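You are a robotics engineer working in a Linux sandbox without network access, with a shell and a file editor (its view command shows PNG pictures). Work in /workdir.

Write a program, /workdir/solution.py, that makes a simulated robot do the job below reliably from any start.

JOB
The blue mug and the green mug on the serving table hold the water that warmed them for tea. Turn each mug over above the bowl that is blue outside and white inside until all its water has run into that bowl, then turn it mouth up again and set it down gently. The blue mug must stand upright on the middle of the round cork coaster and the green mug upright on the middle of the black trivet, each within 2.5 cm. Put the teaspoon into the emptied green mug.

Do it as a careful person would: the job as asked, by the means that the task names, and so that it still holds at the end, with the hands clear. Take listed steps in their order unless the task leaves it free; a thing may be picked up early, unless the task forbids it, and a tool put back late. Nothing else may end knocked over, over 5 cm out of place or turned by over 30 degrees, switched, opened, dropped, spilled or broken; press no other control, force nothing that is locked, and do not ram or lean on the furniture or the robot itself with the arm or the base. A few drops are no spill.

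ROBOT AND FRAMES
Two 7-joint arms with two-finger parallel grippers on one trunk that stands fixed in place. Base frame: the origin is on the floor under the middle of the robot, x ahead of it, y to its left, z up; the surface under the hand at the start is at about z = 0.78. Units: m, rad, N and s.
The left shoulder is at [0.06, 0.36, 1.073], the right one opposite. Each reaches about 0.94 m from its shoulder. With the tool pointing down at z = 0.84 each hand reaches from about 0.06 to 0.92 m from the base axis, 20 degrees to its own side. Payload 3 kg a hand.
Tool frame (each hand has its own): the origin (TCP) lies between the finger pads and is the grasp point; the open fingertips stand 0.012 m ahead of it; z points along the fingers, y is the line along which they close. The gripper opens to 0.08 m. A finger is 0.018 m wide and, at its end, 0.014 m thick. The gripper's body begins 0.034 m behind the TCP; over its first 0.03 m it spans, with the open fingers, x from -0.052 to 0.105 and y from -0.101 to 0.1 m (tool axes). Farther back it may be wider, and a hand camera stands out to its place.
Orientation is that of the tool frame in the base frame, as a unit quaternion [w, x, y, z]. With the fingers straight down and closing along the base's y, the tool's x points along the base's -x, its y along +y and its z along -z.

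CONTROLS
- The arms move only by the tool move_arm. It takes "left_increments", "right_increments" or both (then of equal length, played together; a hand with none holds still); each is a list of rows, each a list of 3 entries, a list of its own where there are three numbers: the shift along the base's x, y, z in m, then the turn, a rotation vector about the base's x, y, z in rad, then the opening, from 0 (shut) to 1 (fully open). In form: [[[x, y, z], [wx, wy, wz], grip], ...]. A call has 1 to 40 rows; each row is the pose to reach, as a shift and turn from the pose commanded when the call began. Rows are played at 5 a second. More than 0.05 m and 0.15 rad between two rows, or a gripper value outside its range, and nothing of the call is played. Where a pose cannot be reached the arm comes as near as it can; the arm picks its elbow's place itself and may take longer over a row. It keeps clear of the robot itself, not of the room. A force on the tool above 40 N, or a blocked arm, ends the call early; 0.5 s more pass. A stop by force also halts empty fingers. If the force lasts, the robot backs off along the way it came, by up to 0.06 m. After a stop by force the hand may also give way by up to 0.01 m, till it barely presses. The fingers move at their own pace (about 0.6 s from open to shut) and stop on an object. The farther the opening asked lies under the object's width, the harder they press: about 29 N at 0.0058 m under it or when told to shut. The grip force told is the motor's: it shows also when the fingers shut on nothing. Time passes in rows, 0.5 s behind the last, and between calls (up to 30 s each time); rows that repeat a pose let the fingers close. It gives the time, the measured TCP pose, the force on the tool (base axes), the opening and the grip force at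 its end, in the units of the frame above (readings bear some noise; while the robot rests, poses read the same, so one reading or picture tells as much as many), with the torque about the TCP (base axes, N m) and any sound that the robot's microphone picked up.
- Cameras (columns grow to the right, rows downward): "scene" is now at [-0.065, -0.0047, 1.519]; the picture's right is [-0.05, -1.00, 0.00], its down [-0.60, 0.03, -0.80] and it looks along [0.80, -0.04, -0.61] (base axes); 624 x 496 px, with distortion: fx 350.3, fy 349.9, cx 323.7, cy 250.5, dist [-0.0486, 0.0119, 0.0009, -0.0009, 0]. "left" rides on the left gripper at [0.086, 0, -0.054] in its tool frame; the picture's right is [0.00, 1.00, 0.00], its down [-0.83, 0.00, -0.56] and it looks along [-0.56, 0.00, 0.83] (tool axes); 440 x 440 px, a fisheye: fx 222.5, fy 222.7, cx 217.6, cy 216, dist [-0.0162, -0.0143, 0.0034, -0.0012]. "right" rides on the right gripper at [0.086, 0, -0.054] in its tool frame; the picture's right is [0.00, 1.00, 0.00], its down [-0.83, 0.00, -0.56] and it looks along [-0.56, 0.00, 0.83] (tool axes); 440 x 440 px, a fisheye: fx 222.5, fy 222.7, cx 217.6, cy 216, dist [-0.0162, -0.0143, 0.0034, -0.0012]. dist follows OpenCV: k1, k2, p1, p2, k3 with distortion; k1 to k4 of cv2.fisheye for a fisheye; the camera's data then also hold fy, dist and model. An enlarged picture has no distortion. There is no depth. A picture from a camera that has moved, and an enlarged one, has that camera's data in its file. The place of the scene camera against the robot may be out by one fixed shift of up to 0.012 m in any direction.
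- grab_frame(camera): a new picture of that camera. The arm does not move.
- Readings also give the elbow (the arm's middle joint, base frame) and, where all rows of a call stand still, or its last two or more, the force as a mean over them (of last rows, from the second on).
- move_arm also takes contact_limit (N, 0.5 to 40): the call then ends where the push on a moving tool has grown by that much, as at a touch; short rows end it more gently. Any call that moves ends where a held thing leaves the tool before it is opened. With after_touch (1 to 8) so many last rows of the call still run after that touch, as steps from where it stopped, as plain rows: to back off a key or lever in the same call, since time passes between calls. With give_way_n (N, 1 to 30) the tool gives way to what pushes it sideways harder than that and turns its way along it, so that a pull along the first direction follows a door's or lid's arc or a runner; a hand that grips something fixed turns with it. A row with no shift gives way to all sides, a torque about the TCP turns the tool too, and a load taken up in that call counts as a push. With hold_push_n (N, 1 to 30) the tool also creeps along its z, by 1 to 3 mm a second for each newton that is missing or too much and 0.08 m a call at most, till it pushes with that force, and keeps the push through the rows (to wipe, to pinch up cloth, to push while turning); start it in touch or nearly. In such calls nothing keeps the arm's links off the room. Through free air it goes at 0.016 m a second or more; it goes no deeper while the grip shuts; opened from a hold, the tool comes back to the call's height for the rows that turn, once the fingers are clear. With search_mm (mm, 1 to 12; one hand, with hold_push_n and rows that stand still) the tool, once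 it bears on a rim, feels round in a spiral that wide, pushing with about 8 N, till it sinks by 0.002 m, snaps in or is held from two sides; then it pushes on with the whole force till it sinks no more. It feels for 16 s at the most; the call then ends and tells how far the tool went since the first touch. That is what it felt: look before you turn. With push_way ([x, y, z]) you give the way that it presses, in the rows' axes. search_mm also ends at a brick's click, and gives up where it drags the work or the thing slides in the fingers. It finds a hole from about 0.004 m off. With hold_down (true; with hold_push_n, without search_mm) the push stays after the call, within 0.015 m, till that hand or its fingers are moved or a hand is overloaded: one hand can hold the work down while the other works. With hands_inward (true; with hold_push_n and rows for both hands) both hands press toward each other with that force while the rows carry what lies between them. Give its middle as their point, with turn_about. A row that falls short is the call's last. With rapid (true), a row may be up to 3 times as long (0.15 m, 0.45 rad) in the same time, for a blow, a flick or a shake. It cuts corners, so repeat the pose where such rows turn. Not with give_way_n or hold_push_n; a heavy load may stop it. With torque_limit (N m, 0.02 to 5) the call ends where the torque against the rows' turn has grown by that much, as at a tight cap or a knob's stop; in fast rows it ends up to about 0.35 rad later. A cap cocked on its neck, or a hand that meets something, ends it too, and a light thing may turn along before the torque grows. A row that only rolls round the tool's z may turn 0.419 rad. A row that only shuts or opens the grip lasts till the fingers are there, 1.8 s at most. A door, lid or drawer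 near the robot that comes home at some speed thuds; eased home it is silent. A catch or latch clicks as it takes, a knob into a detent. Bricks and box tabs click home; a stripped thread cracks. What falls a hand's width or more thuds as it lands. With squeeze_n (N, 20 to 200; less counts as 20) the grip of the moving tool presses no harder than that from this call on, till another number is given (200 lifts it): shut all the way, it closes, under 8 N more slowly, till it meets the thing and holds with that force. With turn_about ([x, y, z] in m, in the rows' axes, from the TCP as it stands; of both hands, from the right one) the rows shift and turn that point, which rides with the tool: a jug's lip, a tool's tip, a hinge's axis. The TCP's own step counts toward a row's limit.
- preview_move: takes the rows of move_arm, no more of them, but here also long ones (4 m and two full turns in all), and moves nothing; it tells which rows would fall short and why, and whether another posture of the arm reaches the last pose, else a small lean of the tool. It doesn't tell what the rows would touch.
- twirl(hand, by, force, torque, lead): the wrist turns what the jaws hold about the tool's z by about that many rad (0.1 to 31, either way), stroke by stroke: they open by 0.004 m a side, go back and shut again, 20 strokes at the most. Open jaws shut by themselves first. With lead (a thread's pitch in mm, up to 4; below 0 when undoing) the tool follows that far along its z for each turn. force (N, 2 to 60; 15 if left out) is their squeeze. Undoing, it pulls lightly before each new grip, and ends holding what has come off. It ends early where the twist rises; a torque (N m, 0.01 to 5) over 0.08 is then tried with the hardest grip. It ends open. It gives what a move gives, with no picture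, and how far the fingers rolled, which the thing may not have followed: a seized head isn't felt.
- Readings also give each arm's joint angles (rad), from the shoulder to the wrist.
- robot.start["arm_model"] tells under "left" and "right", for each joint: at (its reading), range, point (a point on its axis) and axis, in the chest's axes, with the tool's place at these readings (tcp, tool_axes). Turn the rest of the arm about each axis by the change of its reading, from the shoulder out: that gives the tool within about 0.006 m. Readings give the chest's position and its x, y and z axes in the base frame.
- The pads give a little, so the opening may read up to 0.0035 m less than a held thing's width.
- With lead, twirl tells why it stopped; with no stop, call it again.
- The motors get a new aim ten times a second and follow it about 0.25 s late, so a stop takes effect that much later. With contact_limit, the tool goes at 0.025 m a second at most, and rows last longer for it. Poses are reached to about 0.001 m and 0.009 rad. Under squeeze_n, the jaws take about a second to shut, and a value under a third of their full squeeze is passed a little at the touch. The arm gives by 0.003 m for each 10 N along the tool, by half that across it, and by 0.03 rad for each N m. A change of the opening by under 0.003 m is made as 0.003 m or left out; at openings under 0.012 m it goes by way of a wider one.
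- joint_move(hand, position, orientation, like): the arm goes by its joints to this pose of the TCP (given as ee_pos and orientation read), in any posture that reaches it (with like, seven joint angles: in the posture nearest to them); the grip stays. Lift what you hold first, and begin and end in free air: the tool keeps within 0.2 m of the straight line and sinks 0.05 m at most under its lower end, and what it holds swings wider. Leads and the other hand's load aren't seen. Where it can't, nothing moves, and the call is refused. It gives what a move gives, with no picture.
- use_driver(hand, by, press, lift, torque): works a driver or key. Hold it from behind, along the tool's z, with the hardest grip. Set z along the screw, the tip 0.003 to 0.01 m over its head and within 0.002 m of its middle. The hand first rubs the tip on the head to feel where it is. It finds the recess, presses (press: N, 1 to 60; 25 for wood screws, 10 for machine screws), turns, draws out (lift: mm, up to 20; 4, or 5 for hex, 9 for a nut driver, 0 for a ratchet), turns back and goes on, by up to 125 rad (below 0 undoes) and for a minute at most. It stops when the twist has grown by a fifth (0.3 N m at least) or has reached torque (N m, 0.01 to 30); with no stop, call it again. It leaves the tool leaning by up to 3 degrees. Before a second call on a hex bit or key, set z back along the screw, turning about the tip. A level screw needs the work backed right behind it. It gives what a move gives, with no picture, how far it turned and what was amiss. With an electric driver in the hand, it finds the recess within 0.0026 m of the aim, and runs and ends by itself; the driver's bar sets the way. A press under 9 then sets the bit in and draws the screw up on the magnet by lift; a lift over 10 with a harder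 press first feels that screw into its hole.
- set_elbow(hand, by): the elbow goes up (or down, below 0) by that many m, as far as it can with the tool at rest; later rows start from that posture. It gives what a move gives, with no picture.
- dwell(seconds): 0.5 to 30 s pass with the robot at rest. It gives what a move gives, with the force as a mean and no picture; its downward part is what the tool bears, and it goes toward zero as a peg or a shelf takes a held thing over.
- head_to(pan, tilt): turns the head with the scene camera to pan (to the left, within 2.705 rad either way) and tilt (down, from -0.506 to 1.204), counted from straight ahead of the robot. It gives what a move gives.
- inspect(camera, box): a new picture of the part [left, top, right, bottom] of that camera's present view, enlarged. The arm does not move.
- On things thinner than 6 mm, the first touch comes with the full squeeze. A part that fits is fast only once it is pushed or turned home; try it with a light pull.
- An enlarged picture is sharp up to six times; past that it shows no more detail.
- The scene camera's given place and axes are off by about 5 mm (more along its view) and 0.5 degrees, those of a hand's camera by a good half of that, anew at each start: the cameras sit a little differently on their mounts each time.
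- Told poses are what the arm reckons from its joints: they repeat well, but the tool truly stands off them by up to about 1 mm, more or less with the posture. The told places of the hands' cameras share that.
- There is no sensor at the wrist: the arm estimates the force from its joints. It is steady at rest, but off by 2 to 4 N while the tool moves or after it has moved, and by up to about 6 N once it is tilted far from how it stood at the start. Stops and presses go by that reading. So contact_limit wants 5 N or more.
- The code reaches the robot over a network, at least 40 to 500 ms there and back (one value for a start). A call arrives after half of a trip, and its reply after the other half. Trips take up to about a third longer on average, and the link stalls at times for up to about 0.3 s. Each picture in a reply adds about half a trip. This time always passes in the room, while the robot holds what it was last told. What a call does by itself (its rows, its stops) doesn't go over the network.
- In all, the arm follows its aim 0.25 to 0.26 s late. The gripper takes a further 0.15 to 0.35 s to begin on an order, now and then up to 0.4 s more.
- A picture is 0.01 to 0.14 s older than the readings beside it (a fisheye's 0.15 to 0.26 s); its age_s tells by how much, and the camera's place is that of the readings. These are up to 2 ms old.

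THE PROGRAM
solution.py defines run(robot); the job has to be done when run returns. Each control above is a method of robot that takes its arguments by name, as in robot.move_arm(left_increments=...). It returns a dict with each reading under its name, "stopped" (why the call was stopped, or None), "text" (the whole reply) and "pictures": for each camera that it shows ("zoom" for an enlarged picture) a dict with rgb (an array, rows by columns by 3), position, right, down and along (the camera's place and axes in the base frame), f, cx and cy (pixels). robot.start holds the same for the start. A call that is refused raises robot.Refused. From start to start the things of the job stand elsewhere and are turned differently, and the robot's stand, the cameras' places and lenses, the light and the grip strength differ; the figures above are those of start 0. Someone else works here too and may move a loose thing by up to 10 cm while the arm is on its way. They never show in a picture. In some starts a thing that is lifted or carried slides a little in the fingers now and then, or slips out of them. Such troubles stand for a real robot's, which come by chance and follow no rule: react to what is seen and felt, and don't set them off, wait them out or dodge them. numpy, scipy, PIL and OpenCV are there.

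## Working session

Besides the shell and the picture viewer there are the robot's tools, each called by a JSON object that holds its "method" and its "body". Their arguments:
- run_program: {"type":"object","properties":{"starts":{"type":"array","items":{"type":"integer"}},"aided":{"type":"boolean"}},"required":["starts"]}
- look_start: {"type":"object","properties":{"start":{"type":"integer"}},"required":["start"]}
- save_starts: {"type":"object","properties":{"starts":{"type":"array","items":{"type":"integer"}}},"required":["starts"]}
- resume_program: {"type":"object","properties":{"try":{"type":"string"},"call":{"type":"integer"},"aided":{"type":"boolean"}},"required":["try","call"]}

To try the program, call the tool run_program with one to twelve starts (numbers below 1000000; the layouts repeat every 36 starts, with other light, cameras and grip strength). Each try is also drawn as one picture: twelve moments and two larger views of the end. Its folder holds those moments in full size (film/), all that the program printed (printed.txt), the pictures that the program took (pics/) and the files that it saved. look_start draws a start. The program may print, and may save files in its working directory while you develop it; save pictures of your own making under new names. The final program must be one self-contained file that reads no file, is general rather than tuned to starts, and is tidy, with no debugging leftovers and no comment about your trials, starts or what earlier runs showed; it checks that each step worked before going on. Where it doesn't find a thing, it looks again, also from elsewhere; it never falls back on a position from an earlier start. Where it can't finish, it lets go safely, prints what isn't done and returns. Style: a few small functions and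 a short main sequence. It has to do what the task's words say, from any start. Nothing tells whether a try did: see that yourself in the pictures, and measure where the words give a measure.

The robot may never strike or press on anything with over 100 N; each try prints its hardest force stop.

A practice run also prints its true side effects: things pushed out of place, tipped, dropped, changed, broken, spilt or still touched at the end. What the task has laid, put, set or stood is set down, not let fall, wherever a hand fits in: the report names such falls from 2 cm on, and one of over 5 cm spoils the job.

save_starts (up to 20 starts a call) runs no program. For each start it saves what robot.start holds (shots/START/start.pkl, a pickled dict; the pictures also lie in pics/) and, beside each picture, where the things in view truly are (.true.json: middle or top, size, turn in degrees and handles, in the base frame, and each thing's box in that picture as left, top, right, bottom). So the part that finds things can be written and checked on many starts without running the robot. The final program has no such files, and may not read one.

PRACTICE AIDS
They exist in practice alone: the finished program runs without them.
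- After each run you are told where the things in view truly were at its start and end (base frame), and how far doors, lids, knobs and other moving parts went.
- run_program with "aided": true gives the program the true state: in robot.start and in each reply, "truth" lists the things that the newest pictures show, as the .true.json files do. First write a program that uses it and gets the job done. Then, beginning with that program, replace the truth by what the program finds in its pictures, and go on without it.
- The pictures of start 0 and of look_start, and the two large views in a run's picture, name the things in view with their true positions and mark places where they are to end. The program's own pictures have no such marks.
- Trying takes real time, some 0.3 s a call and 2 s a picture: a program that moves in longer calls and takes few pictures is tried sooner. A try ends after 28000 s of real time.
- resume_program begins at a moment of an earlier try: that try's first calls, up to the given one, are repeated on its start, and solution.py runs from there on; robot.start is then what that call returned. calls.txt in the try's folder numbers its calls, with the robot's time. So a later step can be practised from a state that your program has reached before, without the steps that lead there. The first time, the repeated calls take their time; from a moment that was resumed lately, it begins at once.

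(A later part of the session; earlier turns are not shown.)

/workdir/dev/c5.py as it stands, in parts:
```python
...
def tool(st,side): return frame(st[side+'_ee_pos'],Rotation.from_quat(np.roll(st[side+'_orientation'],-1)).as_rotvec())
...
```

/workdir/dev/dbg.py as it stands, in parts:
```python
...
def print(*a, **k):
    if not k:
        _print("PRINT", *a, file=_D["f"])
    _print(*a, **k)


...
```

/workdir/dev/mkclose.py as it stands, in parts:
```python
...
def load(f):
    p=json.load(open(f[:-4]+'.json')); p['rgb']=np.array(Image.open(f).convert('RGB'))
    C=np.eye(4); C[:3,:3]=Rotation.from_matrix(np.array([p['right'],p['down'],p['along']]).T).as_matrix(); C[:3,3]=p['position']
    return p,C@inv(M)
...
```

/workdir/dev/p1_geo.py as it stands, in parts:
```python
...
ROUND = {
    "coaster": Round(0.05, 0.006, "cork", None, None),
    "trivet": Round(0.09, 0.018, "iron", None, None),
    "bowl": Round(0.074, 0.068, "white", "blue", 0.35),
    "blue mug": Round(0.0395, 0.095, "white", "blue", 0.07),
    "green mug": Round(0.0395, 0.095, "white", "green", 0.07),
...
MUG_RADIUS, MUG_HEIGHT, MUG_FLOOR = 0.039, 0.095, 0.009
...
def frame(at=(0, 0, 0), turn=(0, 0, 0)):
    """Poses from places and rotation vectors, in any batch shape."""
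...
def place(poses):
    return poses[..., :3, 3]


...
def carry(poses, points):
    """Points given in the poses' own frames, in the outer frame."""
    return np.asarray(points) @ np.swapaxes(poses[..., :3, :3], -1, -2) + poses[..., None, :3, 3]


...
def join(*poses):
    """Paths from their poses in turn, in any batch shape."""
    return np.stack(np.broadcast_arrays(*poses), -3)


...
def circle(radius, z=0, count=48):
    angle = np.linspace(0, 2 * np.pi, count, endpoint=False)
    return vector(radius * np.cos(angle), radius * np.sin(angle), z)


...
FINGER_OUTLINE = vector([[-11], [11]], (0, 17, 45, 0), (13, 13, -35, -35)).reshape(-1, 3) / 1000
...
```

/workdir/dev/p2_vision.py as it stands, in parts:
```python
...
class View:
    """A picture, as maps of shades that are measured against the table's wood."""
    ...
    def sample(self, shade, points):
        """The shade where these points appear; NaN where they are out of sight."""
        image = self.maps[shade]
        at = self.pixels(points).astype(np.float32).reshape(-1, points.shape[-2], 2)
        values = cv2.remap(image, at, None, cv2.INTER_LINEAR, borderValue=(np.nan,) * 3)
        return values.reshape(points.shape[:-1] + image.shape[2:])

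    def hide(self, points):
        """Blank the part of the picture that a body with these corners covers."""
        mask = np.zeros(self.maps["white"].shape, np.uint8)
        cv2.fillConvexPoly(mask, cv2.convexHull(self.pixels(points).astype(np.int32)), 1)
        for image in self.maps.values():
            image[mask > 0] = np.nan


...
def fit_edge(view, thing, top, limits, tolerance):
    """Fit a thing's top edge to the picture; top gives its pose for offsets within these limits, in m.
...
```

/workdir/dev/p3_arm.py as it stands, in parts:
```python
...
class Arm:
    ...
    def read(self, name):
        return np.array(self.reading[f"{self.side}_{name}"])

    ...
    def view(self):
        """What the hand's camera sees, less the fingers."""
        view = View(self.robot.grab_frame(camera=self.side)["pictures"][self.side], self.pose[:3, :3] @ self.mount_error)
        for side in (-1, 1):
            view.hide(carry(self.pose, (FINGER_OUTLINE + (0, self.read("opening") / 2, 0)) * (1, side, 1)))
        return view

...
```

View /tmp/m.png

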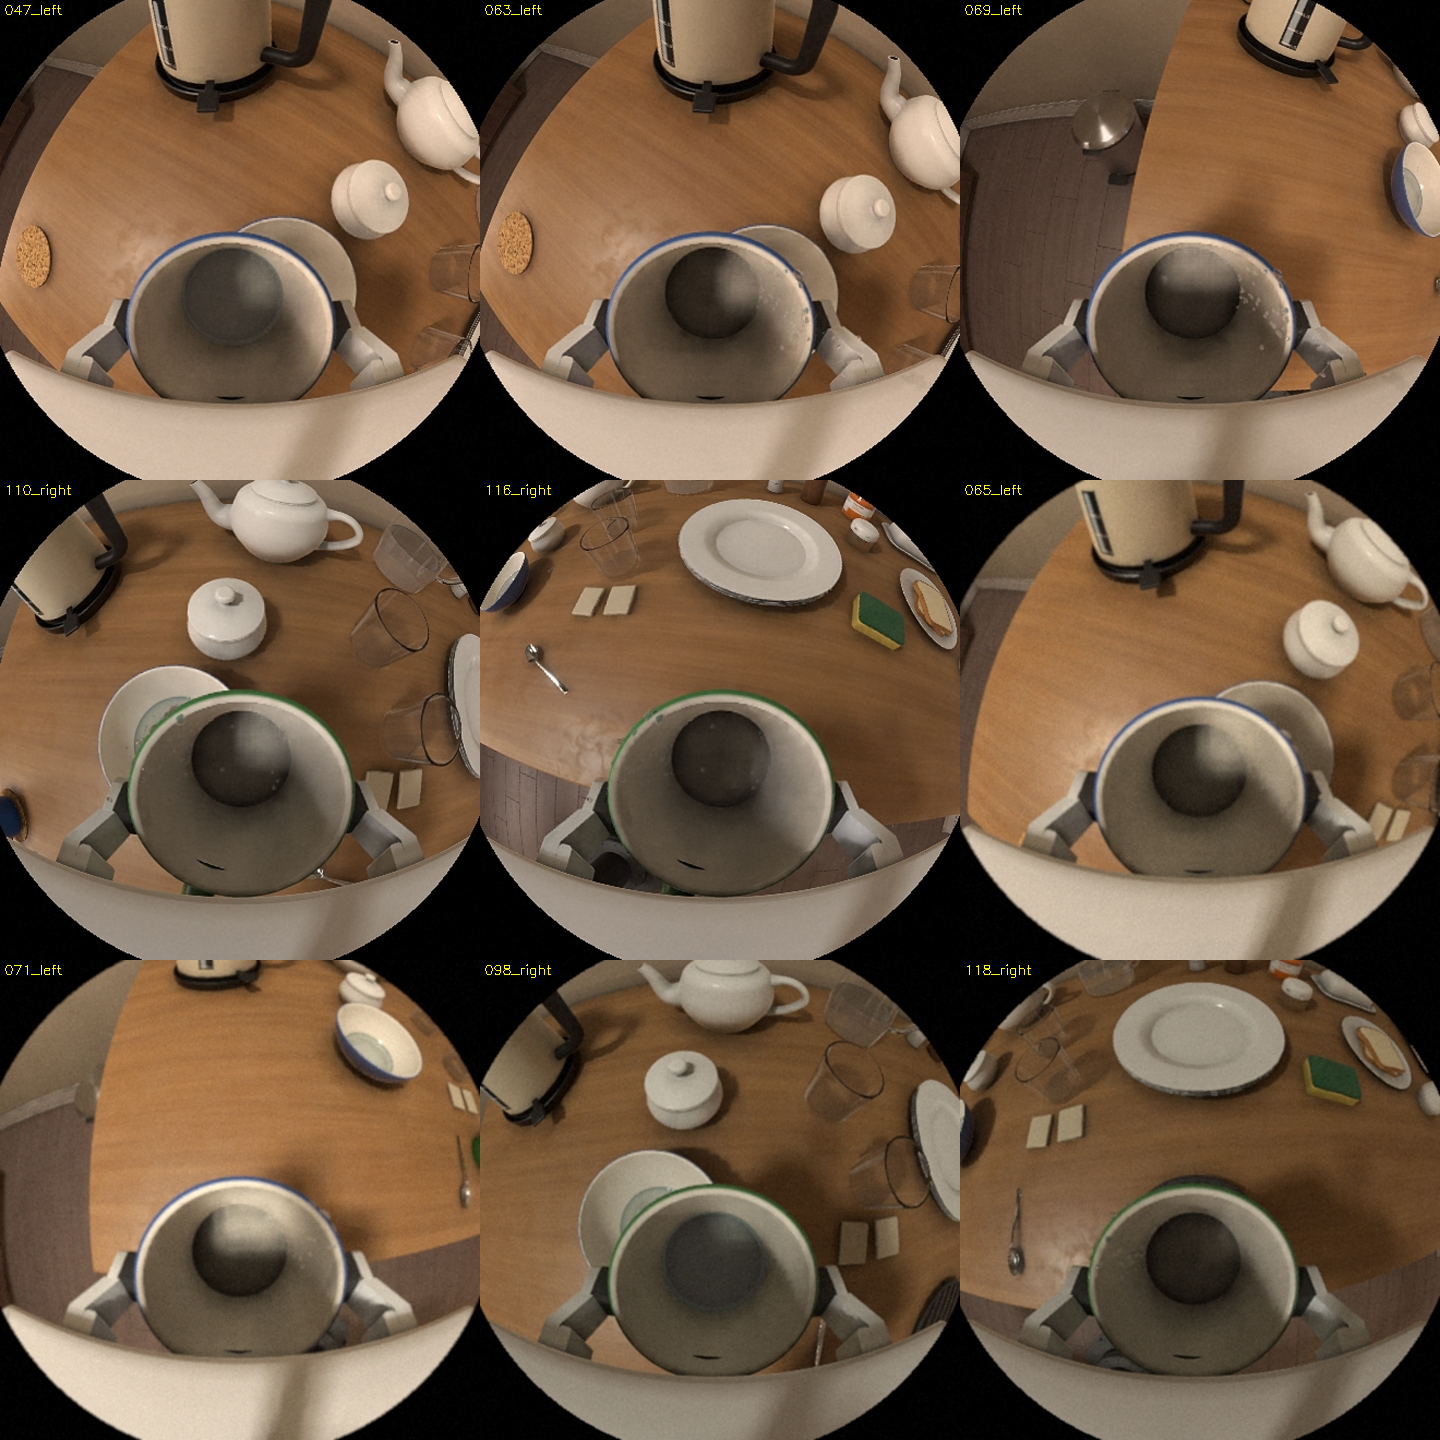

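```bash
cd /workdir/dev; cat > held_new.py <<'EOF'
def find_held_mug(view, thing, tool, held):
    """The pose of a mug between the fingers, in the tool frame: its rim shows where it is, its dark floor how it has swung."""
    rim, top = thing._replace(radius=0.0373), tool @ held @ frame((0, 0, MUG_HEIGHT))
    for reach in (0.7, 0.3, 0.1):
        top, share = fit_edge(view, rim, lambda *shift: top @ frame(shift), np.full(3, 0.015), 0.001)
        tops = top @ frame(turn=np.outer(np.linspace(-reach, reach, 81), tool[:3, 1] @ top[:3, :3]))
        floors = carry(tops[:, None], [circle(radius, MUG_FLOOR - MUG_HEIGHT) for radius in (RF - DF, RF + DF)])
        inside, outside = np.moveaxis(view.sample("colour", floors)[..., 2], 1, 0)
        sc = np.nan_to_num(np.clip(outside - inside, -CL, CL)).mean(1)
        top = tops[sc.argmax()]
    return inv(tool) @ top @ frame((0, 0, -MUG_HEIGHT)), share, sc.max()/CL
EOF
cat > ct.py <<'EOF'
import pickle,sys,time
src=''.join(open('/workdir/dev/'+f).read() for f in ['p1_geo.py','p2_vision.py','held_new.py'])
RF,DF,CL,V=.034,.003,.2,0
exec(src); cv2.setNumThreads(1)
exec(' '.join(sys.argv[1:]))
np.set_printoptions(precision=1,suppress=True,linewidth=200)
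S=pickle.load(open('close.pkl','rb')); E=[]
for i,s in enumerate(S):
    if s["tag"][:3]=="038" and i%4: continue
    v=View(s['pic'],s['tool'][:3,:3]@s['err']); T=s['tool']
    for side in (-1,1): v.hide(carry(T,(FINGER_OUTLINE+(0,.04,0))*(1,side,1)))
    row=[]
    for sw,sl in ((0,0),(.5,0),(-.5,0),(0,.01),(.25,.006)):
        prior=frame(turn=(0,sw,0))@inv(T)@frame((.003,-.001,sl))@s['true']
        Q,q,f=find_held_mug(v,ROUND[s['name']],T,prior); e=inv(s['true'])@T@Q
        row.append([*(place(inv(Q))-place(inv(inv(T)@s['true'])))*1e3,np.degrees(Rotation.from_matrix(e[:3,:3]).as_rotvec())[1],q*100,f*100])
    row=np.array(row)
    if V: print(s['tag'][4:],row[0],'sw',row[1:,3],'q',row[1:,4].round(),'x',row[1:,0])
    if 't8' not in s['tag']: E.append(row)
E=np.array(E); print('med',np.median(E,0),'min',E.min(0),'max',E.max(0),sep='\n')
EOF
python3 ct.py V=1
```

```text
start14s 031_left [ 0.3  0.6  0.5 -0.4 41.  47.6] sw [-0.4 -0.4 -0.4 -0.4] q [40. 41. 41. 40.] x [0.4 0.3 0.3 0.4]
start14s 112_left [ 1.4  0.7  0.7  0.4 39.8 39.9] sw [12.7 12.7  0.4  0.4] q [31. 30. 40. 40.] x [3.4 3.4 1.4 1.4]
start14s 188_left [ 4.5  1.3  3.7 14.6 25.1 43.1] sw [13.9 14.  14.6 14.5] q [26. 25. 25. 25.] x [4.5 4.3 4.5 4.6]
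start14s 261_left [ 1.1  1.  -0.3 -0.8 48.3 67.4] sw [-0.7 -0.7 -0.8 -0.7] q [48. 49. 48. 48.] x [1.  1.  1.1 1.1]
start14s 333_left [ 0.7 -0.2  0.2 -0.1 41.4 57.3] sw [-0.1 -0.1 -0.1 -0.3] q [41. 41. 41. 41.] x [0.7 0.7 0.7 0.7]
start47s 094_left [ 4.7  1.   3.6  9.6 28.7 43.1] sw [9.6 9.6 9.6 9.6] q [29. 29. 29. 29.] x [4.7 4.7 4.7 4.7]
start47s 170_left [ 3.6  0.1  2.9  8.6 30.9 29.9] sw [8.5 8.5 8.6 8.5] q [31. 31. 31. 31.] x [3.6 3.6 3.6 3.6]
start47s 243_left [ 4.2  0.9  2.5 12.5 26.3 34. ] sw [12.3 12.6 12.5 12.3] q [27. 26. 26. 27.] x [4.2 4.2 4.2 4.2]
start47 314_right [ 0.3  0.3 -0.6  0.  40.3 52.3] sw [0. 0. 0. 0.] q [40. 40. 40. 40.] x [0.2 0.2 0.3 0.2]
start47 384_right [ 0.7  1.1 -1.6 -0.4 44.  63.8] sw [-0.4 -0.3 -0.4 -0.4] q [44. 44. 44. 44.] x [0.7 0.6 0.7 0.7]
start47 452_right [ 0.  -0.2 -1.4 -0.1 44.3 66.9] sw [-0.1  0.  -0.1 -0.1] q [44. 44. 44. 44.] x [ 0.  -0.   0.1  0.1]
start14 021_left in t0 [ 0.8  1.1 -0.4 -1.6 46.  59.9] sw [-1.6 -1.6 -1.6 -1.6] q [46. 46. 46. 46.] x [0.8 0.8 0.8 0.9]
start14 023_left shut t0 [ 1.   1.  -0.4 -1.4 46.3 57.3] sw [-1.4 -1.4 -1.4 -1.4] q [46. 46. 46. 46.] x [0.9 0.9 1.  1. ]
start14 040_left in t0 [ 1.4  0.5 -0.2 -1.6 46.4 62. ] sw [-1.4 -1.6 -1.6 -1.6] q [46. 46. 46. 46.] x [1.3 1.3 1.4 1.4]
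start14 042_left shut t0 [ 1.1  0.8  0.4 -1.1 46.6 57.2] sw [-1.1 -1.1 -1.3 -1.1] q [46. 47. 45. 45.] x [1.  1.1 1.1 1.2]
start14 045_left lifted t0 [ 1.   0.9 -0.4 -2.1 45.3 56.4] sw [-2. -2. -2. -2.] q [45. 45. 45. 45.] x [1.  0.9 1.  1. ]
start14 047_left at bowl t1 [ 1.4  1.   0.2 -1.  45.7 66.8] sw [-0.9 -0.9 22.3 -1. ] q [46. 46. 11. 46.] x [ 1.3  1.3 22.4  1.4]
start14 063_left back t1 [ 2.1  1.   0.2  1.6 43.2 96.9] sw [-0.9  1.6  1.6  1.6] q [12. 43. 43. 43.] x [-0.5  2.   2.1  2.1]
start14 069_left over mat t0 [ 1.   0.5  1.3 -0.7 44.9 99.2] sw [-0.7 -0.7 -0.7 -0.7] q [45. 45. 45. 45.] x [1.  1.  1.  1.1]
start14 089_right in t0 [ 0.9  0.5 -2.2 -0.7 57.5 65.5] sw [-0.7 -0.5 -0.7 -0.7] q [58. 57. 57. 58.] x [1.  0.8 0.9 1. ]
start14 091_right shut t0 [ 1.1 -0.3 -2.2 -1.  57.4 66.5] sw [-1.  -0.8 -1.  -1. ] q [57. 56. 57. 57.] x [1.2 1.  1.1 1.2]
start14 093_right lifted t0 [ 2.2  0.2 -1.2 -0.5 56.2 69.6] sw [-0.5 -0.4 -0.5 -0.5] q [56. 56. 56. 56.] x [2.1 2.  2.2 2.2]
start14 096_right at bowl t0 [ 1.   0.3 -1.8 -0.5 56.2 71.1] sw [-0.5 -0.4 -0.5 -0.7] q [56. 55. 56. 56.] x [1.  0.9 1.  1.2]
start14 110_right back t8 [ 6.3  1.4 -1.6 -6.3 60.  99.5] sw [-7.2 -6.3 -6.3 -6.6] q [60. 59. 60. 62.] x [6.2 6.2 6.3 6.5]
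start14 116_right over mat t8 [  7.    1.   -1.5  -5.6  61.7 100. ] sw [-5.6 -5.5 -5.6 -5.7] q [62. 59. 62. 63.] x [7.  6.9 7.  7.1]
start23 020_left in t0 [ 0.2  0.9 -1.4 -0.7 43.8 68.7] sw [-0.7 -0.7 -0.7 -0.7] q [44. 44. 44. 44.] x [0.2 0.2 0.2 0.3]
start23 023_left shut t0 [ 0.2  0.9 -1.5 -0.9 41.6 65.8] sw [-0.9 -0.7 -0.9 -0.9] q [42. 42. 42. 42.] x [0.2 0.2 0.2 0.3]
start23 039_left in t0 [-0.4  0.3 -1.2 -0.9 45.3 73.8] sw [-0.9 -0.7 -0.9 -0.9] q [45. 45. 45. 45.] x [-0.4 -0.5 -0.4 -0.4]
start23 042_left shut t0 [ 0.   0.  -1.3 -0.7 43.6 71.6] sw [-0.7 -0.7 -0.7 -0.9] q [43. 43. 44. 42.] x [ 0.  -0.   0.   0.1]
start23 044_left lifted t0 [-0.1  1.1 -1.3  0.  43.9 67.2] sw [-0.1 -0.6  0.  -0.1] q [45. 43. 44. 45.] x [ 0.  -0.3 -0.1  0.1]
start23 047_left at bowl t0 [-0.   0.3  0.2  1.1 46.9 78.9] sw [-7.3  1.1  1.1  1. ] q [13. 47. 47. 47.] x [-2.1 -0.1 -0.   0. ]
start23 065_left back t0 [-1.3  0.6 -0.8  1.  39.5 97.2] sw [1. 1. 1. 1.] q [40. 40. 39. 39.] x [-1.2 -1.3 -1.3 -1.3]
start23 071_left over mat t0 [-0.4  0.5 -0.6 -1.  40.9 91.7] sw [-0.9 -0.9 -1.  -1. ] q [41. 41. 41. 41.] x [-0.5 -0.5 -0.4 -0.5]
start23 091_right in t0 [ 2.  -0.2 -0.9 -0.9 58.9 76.8] sw [-0.7 -0.6 -0.9 -0.9] q [58. 58. 59. 59.] x [1.8 1.8 2.  2. ]
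start23 093_right shut t0 [ 1.9 -0.3 -0.7  1.  57.1 75. ] sw [0.9 1.1 1.  0.9] q [58. 56. 57. 58.] x [2.  1.8 1.9 2. ]
start23 095_right lifted t1 [ 1.3  0.1 -0.9 -0.4 59.4 71.9] sw [-0.3 -0.3 -0.4 -0.4] q [59. 59. 59. 60.] x [1.2 1.2 1.3 1.3]
start23 098_right at bowl t1 [ 1.  -0.3 -0.8  1.7 56.7 75.5] sw [1.9 1.9 1.7 1.7] q [56. 56. 57. 57.] x [0.9 0.8 1.  1. ]
start23 115_right back t1 [  1.2   0.4  -0.4   2.1  57.5 100. ] sw [2.1 2.3 2.1 2.1] q [58. 57. 57. 58.] x [1.2 1.1 1.2 1.2]
start23 118_right over mat t1 [  1.4  -0.4  -0.1   2.   55.1 100. ] sw [2.  2.1 2.  2. ] q [55. 55. 55. 56.] x [1.5 1.2 1.4 1.5]
med
[[ 1.   0.5 -0.4 -0.4 45.3 66.9]
 [ 1.   0.5 -0.6 -0.5 44.8 66.8]
 [ 0.9  0.5 -0.4 -0.4 44.7 66.9]
 [ 1.   0.5 -0.5 -0.4 44.9 66.9]
 [ 1.1  0.5 -0.5 -0.4 45.2 66.9]]
min
[[ -1.3  -0.4  -2.2  -2.1  25.1  29.9]
 [ -2.1  -8.5 -44.   -7.3  12.1  29.9]
 [ -1.3  -0.4  -2.1  -2.   25.3  30.1]
 [ -1.3  -0.4 -45.8  -2.   10.8  29.8]
 [ -1.3  -0.3  -2.2  -2.   25.4  30. ]]
max
[[  4.7   1.3   3.7  14.6  59.4 100. ]
 [  4.7   2.5   3.9  13.9  59.  100. ]
 [  4.7   1.2   4.4  14.   58.8 100. ]
 [ 22.4  11.2   3.7  22.3  59.4 100. ]
 [  4.7   1.3   3.5  14.5  59.7 100. ]]
```

```bash
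cd /workdir/runs; python3 - <<'EOF'
import cv2,numpy as np
fs=['038_start14/pics/188_left','038_start14/pics/112_left','038_start47/pics/094_left','038_start47/pics/243_left']
ims=[cv2.resize(np.clip((cv2.imread(f+'.png')[180:400,90:350]/255.)**.7*330,0,255).astype(np.uint8),None,fx=2,fy=2,interpolation=cv2.INTER_CUBIC) for f in fs]
cv2.imwrite('/tmp/m.png',np.vstack([np.hstack(ims[:2]),np.hstack(ims[2:])]))
EOF
grep "plan room" 038_start47/dbg.txt | cut -c1-70 | head -30
```

```text
 plan room 0.17 cost -0.27 [-0.002  1.2    0.004  0.054]
 plan room 0.25 cost -0.42 [0.157 1.005 0.027 0.775 0.148 3.228 2.75  
 plan room 0.26 cost -0.40 [-0.031  1.056  0.022  0.68   0.2    3.004 
 plan room 0.26 cost -0.40 [-0.08   1.056 -0.007  0.991 -0.173  2.987 
 plan room 0.25 cost -0.41 [-0.031  0.998  0.025  0.695  0.248  3.37  
 plan room 0.29 cost -0.37 [-0.454  0.978  0.142  0.972 -0.172  3.031 
 plan room 0.24 cost -0.38 [-0.019  0.99   0.031  0.927 -0.115  3.492 
 plan room 0.25 cost -0.40 [-0.056  1.039 -0.012  0.692  0.226  3.058 
 plan room 0.27 cost -0.41 [0.314 1.029 0.033 0.859 0.035 3.2   2.81  
 plan room 0.25 cost -0.44 [ 0.005  1.005  0.001  0.931 -0.104  3.212 
 plan room 0.28 cost -0.39 [ 0.074  0.996  0.103  1.    -0.187  3.5   
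 plan room 0.26 cost -0.38 [-0.008  1.019  0.018  1.    -0.209  2.147 
 plan room 0.25 cost -0.28 [ 0.248  0.829  0.018  0.727 -0.402  2.504 
 plan room 0.23 cost -0.24 [ 1.024  1.02   0.011  0.536  0.344  1.881 
 plan room 0.27 cost -0.23 [ 1.108  0.834  0.006  0.533  0.302  2.092 
 plan room 0.25 cost -0.24 [ 0.676  0.949 -0.136  0.507  0.416  1.38  
 plan room 0.27 cost -0.25 [ 0.834  0.88   0.014  0.57   0.213  1.63  
 plan room 0.30 cost -0.19 [ 1.399  0.844 -0.008  0.448  0.497  2.196 
 plan room 0.24 cost -0.22 [ 0.876  0.914 -0.16   0.577  0.299  1.738 
 plan room 0.25 cost -0.22 [ 1.15   0.858 -0.099  0.556  0.352  2.706 
 plan room 0.21 cost -0.28 [ 0.709  0.968 -0.025  0.389  0.6    1.803 
 plan room 0.30 cost -0.20 [ 1.462  0.866 -0.05   0.479  0.398  1.618 
 plan room 0.25 cost -0.25 [ 1.035  0.849  0.002  0.521  0.425  1.4   
 plan room 0.26 cost -0.21 [ 1.302  0.814  0.028  0.552  0.193  2.519 
```

View /tmp/m.png

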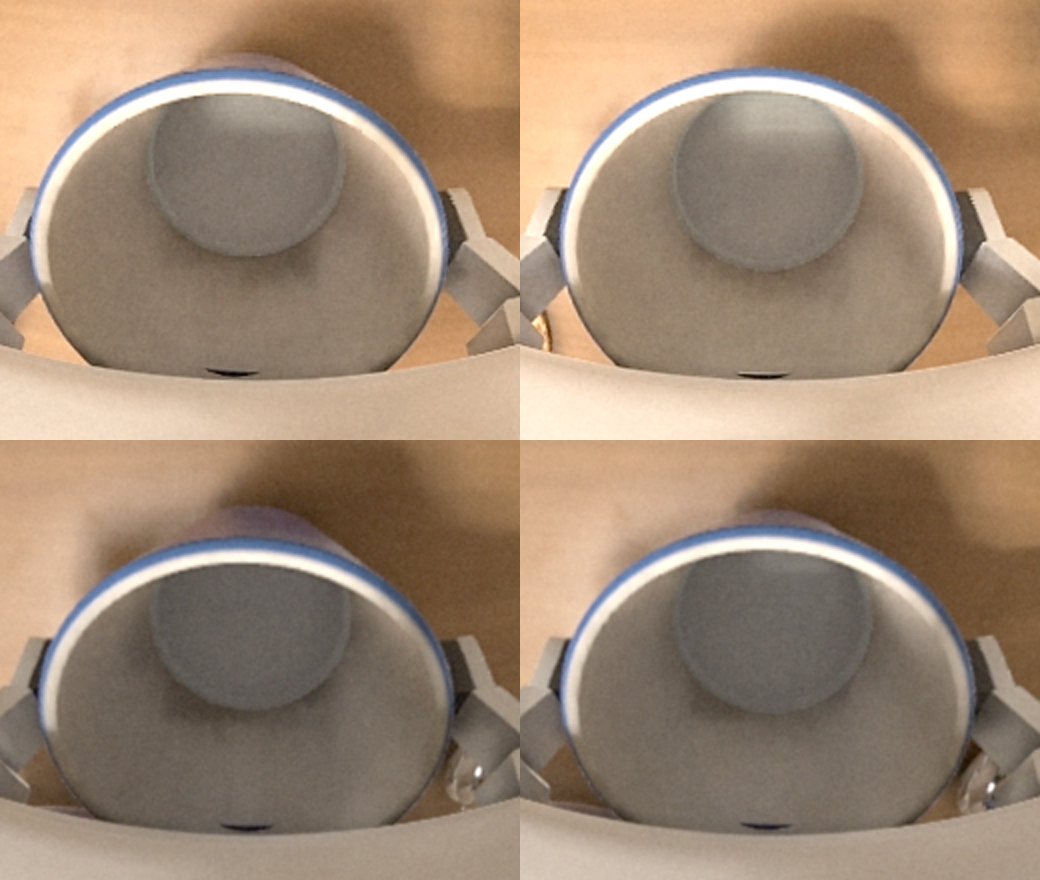

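```bash
cd /workdir/dev; cat > held_new.py <<'EOF'
def find_held_mug(view, thing, tool, held):
    """The pose of a mug between the fingers, in the tool frame: its rim shows where it is, its dark floor how it has swung."""
    rim, top = thing._replace(radius=0.0373), tool @ held @ frame((0, 0, MUG_HEIGHT))
    spokes = circle(1, count=72)
    spokes = spokes[spokes @ held[:3, :3].T @ (1, 0, 1) < NEAR]
    for reach in REACH:
        top, share = fit_edge(view, rim, lambda *shift: top @ frame(shift), np.full(3, 0.015), 0.001)
        tops = top @ frame(turn=np.outer(np.linspace(-reach, reach, 81), held[1, :3]))
        floors = carry(tops[:, None], [spokes * radius + (0, 0, ZF - MUG_HEIGHT) for radius in (RF - DF, RF + DF)])
        inside, outside = np.moveaxis(view.sample("colour", floors) @ (K, 0, -1), 1, 0)
        sc = np.nan_to_num(np.clip(inside - outside, -CL, CL)).mean(1)
        top = tops[sc.argmax()]
    return inv(tool) @ top @ frame((0, 0, -MUG_HEIGHT)), share, sc.max()/CL
EOF
sed -i 's/^RF,DF,CL,V=.*/RF,DF,CL,V,K,NEAR,ZF,REACH=.034,.003,.2,0,2,0,.009,(.7,.3,.1)/' ct.py
python3 ct.py V=1 | cut -c1-130;  python3 ct.py "NEAR=.4"
```

```text
start14s 031_left [ 1.6  0.5  1.3  5.1 38.1 96.2] sw [5.1 5.1 5.1 5.1] q [38. 38. 38. 38.] x [1.5 1.5 1.6 1.6]
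start14s 112_left [ 2.4  0.6  1.6  5.2 38.  96.8] sw [5.2 5.2 5.2 5.2] q [38. 37. 38. 38.] x [2.4 2.4 2.4 2.5]
start14s 188_left [ 2.6  0.9  1.8  6.2 32.5 85.1] sw [6.2 6.  6.  6. ] q [32. 32. 32. 33.] x [2.6 2.5 2.5 2.5]
start14s 261_left [  1.1   0.9   0.4   5.5  44.2 100. ] sw [5.4 5.7 5.5 5.5] q [44. 44. 44. 44.] x [1.2 0.8 1.1 1.2]
start14s 333_left [ 1.8 -0.7  1.4  6.7 37.4 93.1] sw [6.6 7.  6.7 6.6] q [38. 37. 37. 37.] x [1.8 1.8 1.8 1.9]
start47s 094_left [ 4.3  1.   3.1  8.3 29.4 62.1] sw [8.6 8.5 8.5 8.5] q [29. 29. 29. 29.] x [4.4 4.4 4.4 4.4]
start47s 170_left [ 3.5  0.1  2.8  8.2 31.3 76.3] sw [8.3 8.2 8.3 8.2] q [31. 31. 31. 31.] x [3.6 3.5 3.6 3.5]
start47s 243_left [ 3.3  1.2  2.5  8.6 29.  77. ] sw [8.5 8.6 8.6 8.5] q [31. 31. 31. 31.] x [3.4 3.4 3.5 3.5]
start47 314_right [ 1.5  0.   0.8  7.1 35.1 98.3] sw [-3.3  7.1  7.1  7.1] q [18. 35. 35. 34.] x [-6.2  1.4  1.5  1.6]
start47 384_right [  1.4   1.   -0.8   7.1  40.2 100. ] sw [7.  7.3 7.1 7. ] q [40. 40. 40. 41.] x [1.4 1.3 1.4 1.5]
start47 452_right [  0.5  -0.2  -0.6   7.2  42.3 100. ] sw [7.  7.3 7.2 7.2] q [43. 42. 42. 42.] x [0.6 0.4 0.5 0.5]
start14 021_left in t0 [  1.5   1.1   0.3   3.7  44.1 100. ] sw [3.6 3.7 3.6 3.7] q [45. 44. 44. 44.] x [1.4 1.4 1.4 1.5]
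start14 023_left shut t0 [  1.5   1.1   0.7   4.1  44.3 100. ] sw [4.1 4.1 4.1 4.1] q [44. 44. 44. 44.] x [1.5 1.5 1.5 1.6]
start14 040_left in t0 [  2.1   0.6   1.    5.2  42.9 100. ] sw [5.  5.2 5.2 5.2] q [43. 42. 43. 43.] x [2.1 2.  2.1 2.1]
start14 042_left shut t0 [  1.6   0.8   1.5   3.9  43.6 100. ] sw [3.9 4.  3.9 3.9] q [44. 43. 44. 44.] x [1.7 1.6 1.6 1.7]
start14 045_left lifted t0 [ 1.7  0.8  1.1  4.9 42.1 99.9] sw [4.9 5.  4.9 4.9] q [43. 42. 42. 43.] x [1.8 1.7 1.7 1.8]
start14 047_left at bowl t1 [ 2.   1.   1.4  5.  42.7 95.9] sw [5.9 5.2 6.7 5. ] q [12. 42. 16. 43.] x [ 3.3  1.9 -1.2  2.1]
start14 063_left back t1 [ 1.7  1.  -0.3 -1.3 42.8 98.3] sw [ 3.7 -1.1 -1.1 -1.1] q [11. 43. 43. 43.] x [1.4 1.7 1.7 1.7]
start14 069_left over mat t0 [  1.4   0.4   2.    2.6  43.  100. ] sw [2.6 2.7 2.6 2.6] q [43. 42. 43. 43.] x [1.5 1.4 1.4 1.4]
start14 089_right in t0 [  0.8   0.5  -1.8   5.9  51.3 100. ] sw [5.9 6.  5.9 5.7] q [52. 50. 51. 51.] x [0.9 0.6 0.8 1. ]
start14 091_right shut t0 [ 1.  -0.4 -1.8  5.9 50.2 99.8] sw [5.9 6.1 5.9 5.7] q [50. 49. 50. 52.] x [1.1 0.7 1.  1.2]
start14 093_right lifted t0 [  2.   -0.   -0.7   6.3  49.6 100. ] sw [6.1 6.4 6.3 6.1] q [50. 49. 49. 50.] x [2.  1.8 2.  2.1]
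start14 096_right at bowl t0 [ 0.9  0.3 -1.4  6.4 50.7 98.7] sw [6.4 6.7 6.4 6.4] q [51. 51. 51. 51.] x [1.  0.6 0.9 1. ]
start14 110_right back t8 [  6.4   1.5  -1.5  -5.1  57.4 100. ] sw [-5.1 -4.9 -5.1 -5.2] q [58. 56. 57. 59.] x [6.4 6.3 6.4 6.5]
start14 116_right over mat t8 [  7.    1.   -1.6  -5.7  62.4 100. ] sw [-5.7 -5.6 -5.7 -5.9] q [61. 60. 62. 63.] x [7.  6.9 7.  7.
start23 020_left in t0 [  0.9   1.   -0.5   5.2  37.1 100. ] sw [5.2 5.3 5.2 5.2] q [37. 37. 37. 38.] x [1.  0.9 1.  1. ]
start23 023_left shut t0 [  1.    1.   -0.8   4.9  37.7 100. ] sw [4.7 5.  4.7 4.7] q [38. 37. 38. 38.] x [1.  0.9 1.  1. ]
start23 039_left in t0 [ -0.1   0.3  -0.4   5.3  41.3 100. ] sw [5.3 5.6 5.3 5.3] q [42. 41. 41. 42.] x [-0.2 -0.3 -0.1 -0.1]
start23 042_left shut t0 [  0.4  -0.   -0.5   5.3  39.8 100. ] sw [4.9 5.6 5.3 3.3] q [38. 38. 38. 36.] x [0.9 0.2 0.4 1.4]
start23 044_left lifted t0 [  0.2   1.2  -0.8   5.   41.4 100. ] sw [5.  5.2 5.  4.9] q [42. 41. 41. 42.] x [0.3 0.1 0.2 0.3]
start23 047_left at bowl t0 [ -0.    0.4   0.7   5.4  45.6 100. ] sw [-8.4  5.6  5.4  5.4] q [18. 45. 46. 46.] x [-1.4 -0.1 -0.   
start23 065_left back t0 [ -1.1   0.6  -0.7   2.1  39.1 100. ] sw [2.  2.3 2.1 2. ] q [39. 39. 39. 39.] x [-1.1 -1.3 -1.1 -1.1]
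start23 071_left over mat t0 [ -0.3   0.4  -0.2   1.6  40.7 100. ] sw [1.1 1.7 1.6 1.4] q [41. 40. 41. 41.] x [ 0.  -0.4 -0.3 -0.2
start23 091_right in t0 [  1.7  -0.2  -0.3   6.4  52.2 100. ] sw [6.3 6.5 6.4 6.3] q [53. 52. 52. 53.] x [1.9 1.5 1.7 1.8]
start23 093_right shut t0 [  1.8  -0.3  -0.5   6.2  52.7 100. ] sw [6.2 6.5 6.2 6.2] q [53. 50. 53. 53.] x [1.8 1.5 1.8 1.8]
start23 095_right lifted t1 [ 1.   0.1 -0.6  6.  52.2 98.2] sw [5.9 6.  6.  5.7] q [52. 51. 52. 53.] x [1.  0.9 1.  1.1]
start23 098_right at bowl t1 [ 0.8 -0.3 -0.5  5.1 52.9 99.4] sw [5.1 5.3 5.1 5.1] q [52. 52. 53. 53.] x [0.6 0.5 0.8 0.8]
start23 115_right back t1 [  1.2   0.4  -0.4   2.   57.8 100. ] sw [1.7 2.1 2.  1.9] q [59. 57. 58. 58.] x [1.4 1.  1.2 1.3]
start23 118_right over mat t1 [  1.5  -0.4  -0.1   1.9  55.4 100. ] sw [1.7 2.  1.9 1.9] q [56. 55. 55. 56.] x [1.5 1.2 1.5 1.5]
med
[[  1.5   0.5  -0.2   5.3  42.7 100. ]
 [  1.4   0.4  -0.5   5.2  42.4 100. ]
 [  1.4   0.4   0.    5.6  42.1 100. ]
 [  1.4   0.5  -0.3   5.3  42.3 100. ]
 [  1.5   0.5  -0.3   5.2  42.9 100. ]]
min
[[ -1.1  -0.7  -1.8  -1.3  29.   62.1]
 [ -6.2 -10.4 -42.8  -8.4  11.4  56.2]
 [ -1.3  -0.8  -1.7  -1.1  29.4  62. ]
 [ -1.2  -0.8 -17.6  -1.1  15.6  62. ]
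 [ -1.1  -0.6  -6.1  -1.1  29.3  62.1]]
max
[[  4.3   1.2   3.1   8.6  57.8 100. ]
 [  4.4   1.2   3.2   8.6  58.9 100. ]
 [  4.4   1.2   3.1   8.6  57.  100. ]
 [  4.4  11.7   3.1   8.6  57.8 100. ]
 [  4.4   1.2   3.2   8.5  58.3 100. ]]
med
[[ 1.4  0.5 -0.2  4.6 43.2 97.6]
 [ 1.4  0.4 -0.6  3.4 43.2 95.3]
 [ 1.3  0.5  0.1  4.6 43.1 97.5]
 [ 1.4  0.5 -0.3  4.9 43.  97.5]
 [ 1.4  0.5 -0.3  4.4 43.  97.5]]
min
[[ -1.1  -0.7  -1.8  -1.3  29.4  60.1]
 [ -7.9 -10.4 -44.1  -6.   11.9  48.1]
 [ -1.3  -0.8  -1.7  -1.   29.4  60. ]
 [ -1.1  -0.7 -17.6  -1.3  15.6  56.7]
 [ -1.1  -0.6  -6.1  -1.3  29.4  60.2]]
max
[[  4.3   1.2   3.1   8.3  57.8 100. ]
 [  4.3   1.5   3.    8.5  58.9 100. ]
 [  4.3   1.2   3.1   8.5  57.  100. ]
 [  4.3  11.7   3.1   8.6  57.8 100. ]
 [  4.3   1.2   3.    8.6  58.3 100. ]]
```

```bash
cd /workdir/dev; cat > held_new.py <<'EOF'
def floor_scores(view, tops):
    """How well the edge of a mug's floor, darker or wetter than its wall, shows through a mouth at these poses."""
    spokes, depth = circle(1), ZF - MUG_HEIGHT
    rings = [spokes * radius + (0, 0, depth) for radius in (RF - DF, RF + DF)]
    inside, outside = np.moveaxis(view.sample("colour", carry(tops[:, None], rings)) @ (K, 0, -1), 1, 0)
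    eye = carry(inv(tops), [view.eye])
    seen = norm(eye + (rings[1] - eye) * eye[..., 2:] / (eye[..., 2:] - depth), axis=-1) < 0.034
    return (np.nan_to_num(np.clip((inside - outside) / CL, 0, 1) - OF) * seen).mean(1)


def find_held_mug(view, thing, tool, held):
    """The pose of a mug between the fingers, in the tool frame: its rim shows where it is, its dark floor how it has swung."""
    rim, fits = thing._replace(radius=0.0373), []
    for swing in SW:
        top = tool @ frame(turn=(0, swing, 0)) @ held @ frame((0, 0, MUG_HEIGHT))
        for _ in range(2):
            top, share = fit_edge(view, rim, lambda *shift: top @ frame(shift), np.full(3, 0.012), 0.001)
            tops = top @ frame(turn=np.outer(np.linspace(-0.15, 0.15, 31), held[1, :3]))
            scores = floor_scores(view, tops) - PEN * np.abs(np.linspace(-1, 1, 31))
            top = tops[scores.argmax()]
        fits.append((share + scores.max() - 0.2 * abs(swing), share, scores.max(), top))
    _, share, fl, top = max(fits, key=lambda fit: fit[0])
    return inv(tool) @ top @ frame((0, 0, -MUG_HEIGHT)), share, fl
EOF
sed -i 's/^RF,DF,CL,V.*/RF,DF,CL,V,K,OF,ZF,SW,PEN=.0345,.002,.3,0,2,.3,.015,(-.3,0,.3,.6),.03/' ct.py
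time python3 ct.py V=1 | cut -c1-130
```

```text
start14s 031_left [ 1.   0.5  0.8  2.3 40.3 45.1] sw [1.7 2.3 2.3 2.3] q [40. 39. 40. 40.] x [1.2 0.9 1.  1. ]
start14s 112_left [ 2.   0.6  1.   2.9 39.2 39.2] sw [2.3 2.9 2.9 1.7] q [39. 40. 39. 37.] x [2.2 1.9 2.  2. ]
start14s 188_left [ 1.6  0.8  1.6  2.9 34.1 23.8] sw [2.9 2.9 2.9 2.3] q [36. 33. 34. 32.] x [1.5 1.5 1.6 0.9]
start14s 261_left [ 1.1  0.9  0.   1.7 47.2 59.2] sw [1.1 2.3 1.7 1.1] q [48. 46. 47. 46.] x [1.9 0.9 1.1 2.3]
start14s 333_left [ 1.3 -0.4  0.7  2.8 39.8 35.8] sw [2.2 2.8 2.8 2.2] q [41. 39. 40. 38.] x [1.7 1.2 1.3 1.9]
start47s 094_left [ 3.3  0.9  2.   5.2 32.4  7.9] sw [4.6 5.2 5.2 5.2] q [36. 32. 32. 32.] x [2.6 3.3 3.3 3.3]
start47s 170_left [ 2.3  0.3  1.8  4.  35.1 15. ] sw [3.4 4.  4.  4. ] q [36. 34. 35. 35.] x [1.9 2.3 2.3 2.3]
start47s 243_left [ 2.   1.2  0.8  3.4 35.4 18.5] sw [3.4 3.4 3.4 1.7] q [36. 35. 35. 30.] x [1.9 2.  2.  1. ]
start47 314_right [ 0.9  0.2 -0.   2.8 38.  34.9] sw [2.8 3.4 2.8 2.3] q [40. 37. 38. 37.] x [1.3 0.9 0.9 1.3]
start47 384_right [ 1.1  1.  -1.3  2.3 44.4 60. ] sw [1.7 2.3 2.3 1.1] q [43. 43. 44. 42.] x [1.6 0.8 1.1 1.8]
start47 452_right [ 0.4 -0.2 -1.3  2.3 44.5 62.4] sw [1.7 2.3 2.3 1.1] q [45. 44. 44. 42.] x [0.9 0.1 0.4 1.1]
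start14 021_left in t0 [ 1.2  1.1  0.2  1.7 45.6 58.6] sw [1.1 1.7 1.7 1.7] q [46. 45. 46. 46.] x [1.6 1.1 1.2 1.2]
start14 023_left shut t0 [ 1.3  1.1  0.3  1.7 45.5 59.5] sw [1.7 1.7 1.7 1.7] q [46. 45. 46. 45.] x [1.8 1.2 1.3 1.3]
start14 040_left in t0 [ 1.8  0.5  0.4  1.7 45.2 61. ] sw [1.1 1.7 1.7 1.7] q [45. 45. 45. 45.] x [2.1 1.7 1.8 1.8]
start14 042_left shut t0 [ 1.5  0.8  1.   1.7 45.5 58.8] sw [1.1 1.7 1.7 1.7] q [45. 45. 45. 45.] x [1.8 1.3 1.5 1.5]
start14 045_left lifted t0 [ 1.5  0.8  0.4  1.7 45.2 55.4] sw [1.1 1.7 1.7 1.7] q [45. 44. 45. 45.] x [1.8 1.3 1.5 1.5]
start14 047_left at bowl t1 [ 1.6  0.9  0.6  1.1 45.1 46.9] sw [0.6 1.1 0.  1.1] q [44. 44. 37. 45.] x [1.9 1.4 2.  1.6]
start14 063_left back t1 [ 1.5  1.  -0.6 -2.3 42.4 34.7] sw [-2.3  1.7 -2.3 -2.3] q [42. 42. 42. 41.] x [1.6 1.9 1.5 1.7]
start14 069_left over mat t0 [ 0.9  0.5  1.3 -1.1 44.9 43.7] sw [-1.7 -0.6 -1.1 -1.1] q [44. 43. 45. 45.] x [1.  0.7 0.9 0.9]
start14 089_right in t0 [ 1.1  0.5 -2.   1.6 56.1 60.7] sw [1.1 1.6 1.6 0.5] q [59. 53. 56. 57.] x [1.8 0.5 1.1 2.3]
start14 091_right shut t0 [ 1.2 -0.3 -2.1  1.6 54.7 58.9] sw [0.5 1.6 1.6 0.5] q [59. 52. 55. 57.] x [2.  0.7 1.2 2.5]
start14 093_right lifted t0 [ 2.3  0.2 -1.1  1.6 54.5 54.6] sw [0.5 1.6 1.6 0.5] q [58. 55. 55. 56.] x [3.  2.4 2.3 3.4]
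start14 096_right at bowl t0 [ 1.   0.3 -1.7  1.6 54.5 58.8] sw [1.1 2.2 1.6 0.5] q [57. 53. 55. 56.] x [1.9 0.7 1.  2.4]
start14 110_right back t8 [ 6.3  1.4 -1.8 -7.  61.5 47.3] sw [-8. -7. -7. -8.] q [61. 63. 61. 61.] x [6.  6.5 6.3 6. ]
start14 116_right over mat t8 [ 6.7  0.9 -1.6 -8.6 65.9 45.9] sw [-9.1 -8.6 -8.6 -7. ] q [67. 66. 66. 67.] x [6.9 6.7 6.7 7.5]
start23 020_left in t0 [ 0.7  0.9 -1.2  1.7 41.3 64.6] sw [1.1 1.7 1.7 1.1] q [44. 39. 41. 42.] x [1.  0.4 0.7 1.2]
start23 023_left shut t0 [ 0.6  1.  -1.2  1.1 40.9 63.1] sw [1.1 1.7 1.7 1.1] q [42. 39. 41. 40.] x [1.  0.5 0.7 1.2]
start23 039_left in t0 [-0.3  0.4 -1.   1.1 43.8 67.7] sw [0.6 1.7 1.1 0.6] q [46. 43. 44. 45.] x [ 0.2 -0.5 -0.3  0.6]
start23 042_left shut t0 [ 0.2  0.1 -1.   1.1 41.3 67.9] sw [0.6 1.7 1.1 0.6] q [44. 42. 43. 44.] x [0.7 0.  0.4 1. ]
start23 044_left lifted t0 [ 0.1  1.2 -1.2  1.7 42.9 65.3] sw [1.1 1.7 1.7 0.6] q [46. 42. 43. 47.] x [ 0.6 -0.1  0.1  0.9]
start23 047_left at bowl t0 [-0.   0.3  0.1  1.1 46.3 68.7] sw [0.6 1.7 1.1 0. ] q [46. 46. 47. 43.] x [ 0.6 -0.3 -0.   0.9]
start23 065_left back t0 [-1.5  0.6 -1.1 -0.6 37.8 38.2] sw [-0.6  0.  -0.6 -0.6] q [34. 39. 38. 38.] x [-1.2 -1.8 -1.5 -1.5]
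start23 071_left over mat t0 [-0.4  0.5 -0.6 -1.1 40.9 47.5] sw [-1.1 -0.6 -1.1 -1.7] q [42. 40. 41. 43.] x [-0.2 -1.  -0.5  0.1]
start23 091_right in t0 [ 1.9 -0.2 -0.5  1.7 57.7 65.1] sw [1.1 2.3 1.7 1.1] q [60. 55. 58. 58.] x [2.7 1.6 1.9 3.3]
start23 093_right shut t0 [ 1.9 -0.3 -0.6  1.7 56.5 66.9] sw [1.1 2.3 1.7 1.1] q [61. 57. 56. 60.] x [2.7 1.6 1.9 3.2]
start23 095_right lifted t1 [ 1.3  0.1 -0.7  1.7 56.  59.8] sw [1.1 2.3 1.7 1.1] q [62. 54. 56. 59.] x [2.  1.  1.3 2.5]
start23 098_right at bowl t1 [ 1.  -0.3 -0.8  2.3 56.4 62.3] sw [1.1 2.3 2.3 1.1] q [61. 55. 56. 60.] x [1.7 0.6 1.  2.3]
start23 115_right back t1 [ 1.2  0.4 -0.7 -0.6 61.  49.1] sw [-1.1 -0.  -0.6 -1.1] q [62. 55. 61. 61.] x [1.6 0.6 1.2 2.1]
start23 118_right over mat t1 [ 1.3 -0.3 -0.2 -1.1 56.5 52.8] sw [-1.1 -0.6 -1.1 -1.7] q [59. 55. 56. 56.] x [1.7 0.8 1.3 2.1]
med
[[ 1.2  0.5 -0.5  1.7 44.9 58.8]
 [ 1.7  0.6 -1.2  1.1 44.7 54. ]
 [ 0.9  0.4  0.3  1.7 43.6 57.4]
 [ 1.2  0.5 -0.6  1.7 44.5 58.7]
 [ 1.6  0.6 -1.9  1.1 44.9 59.4]]
min
[[-1.5 -0.4 -2.1 -2.3 32.4  7.9]
 [-1.2 -0.3 -3.  -2.3 33.8  8.9]
 [-1.8 -0.5 -1.6 -0.6 32.4  8. ]
 [-1.5 -0.4 -2.3 -2.3 32.4  7.9]
 [-1.5 -0.3 -3.6 -2.3 30.3  7.8]]
max
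[[ 3.3  1.2  2.   5.2 61.  68.7]
 [ 3.   1.3  0.6  4.6 62.3 67.7]
 [ 3.3  1.2  2.2  5.2 56.7 68.3]
 [ 3.3  1.2  2.   5.2 61.  68.6]
 [ 3.4  1.3  2.1  5.2 61.1 67.1]]
real	0m23.954s
user	0m23.950s
sys	0m0.101s
```

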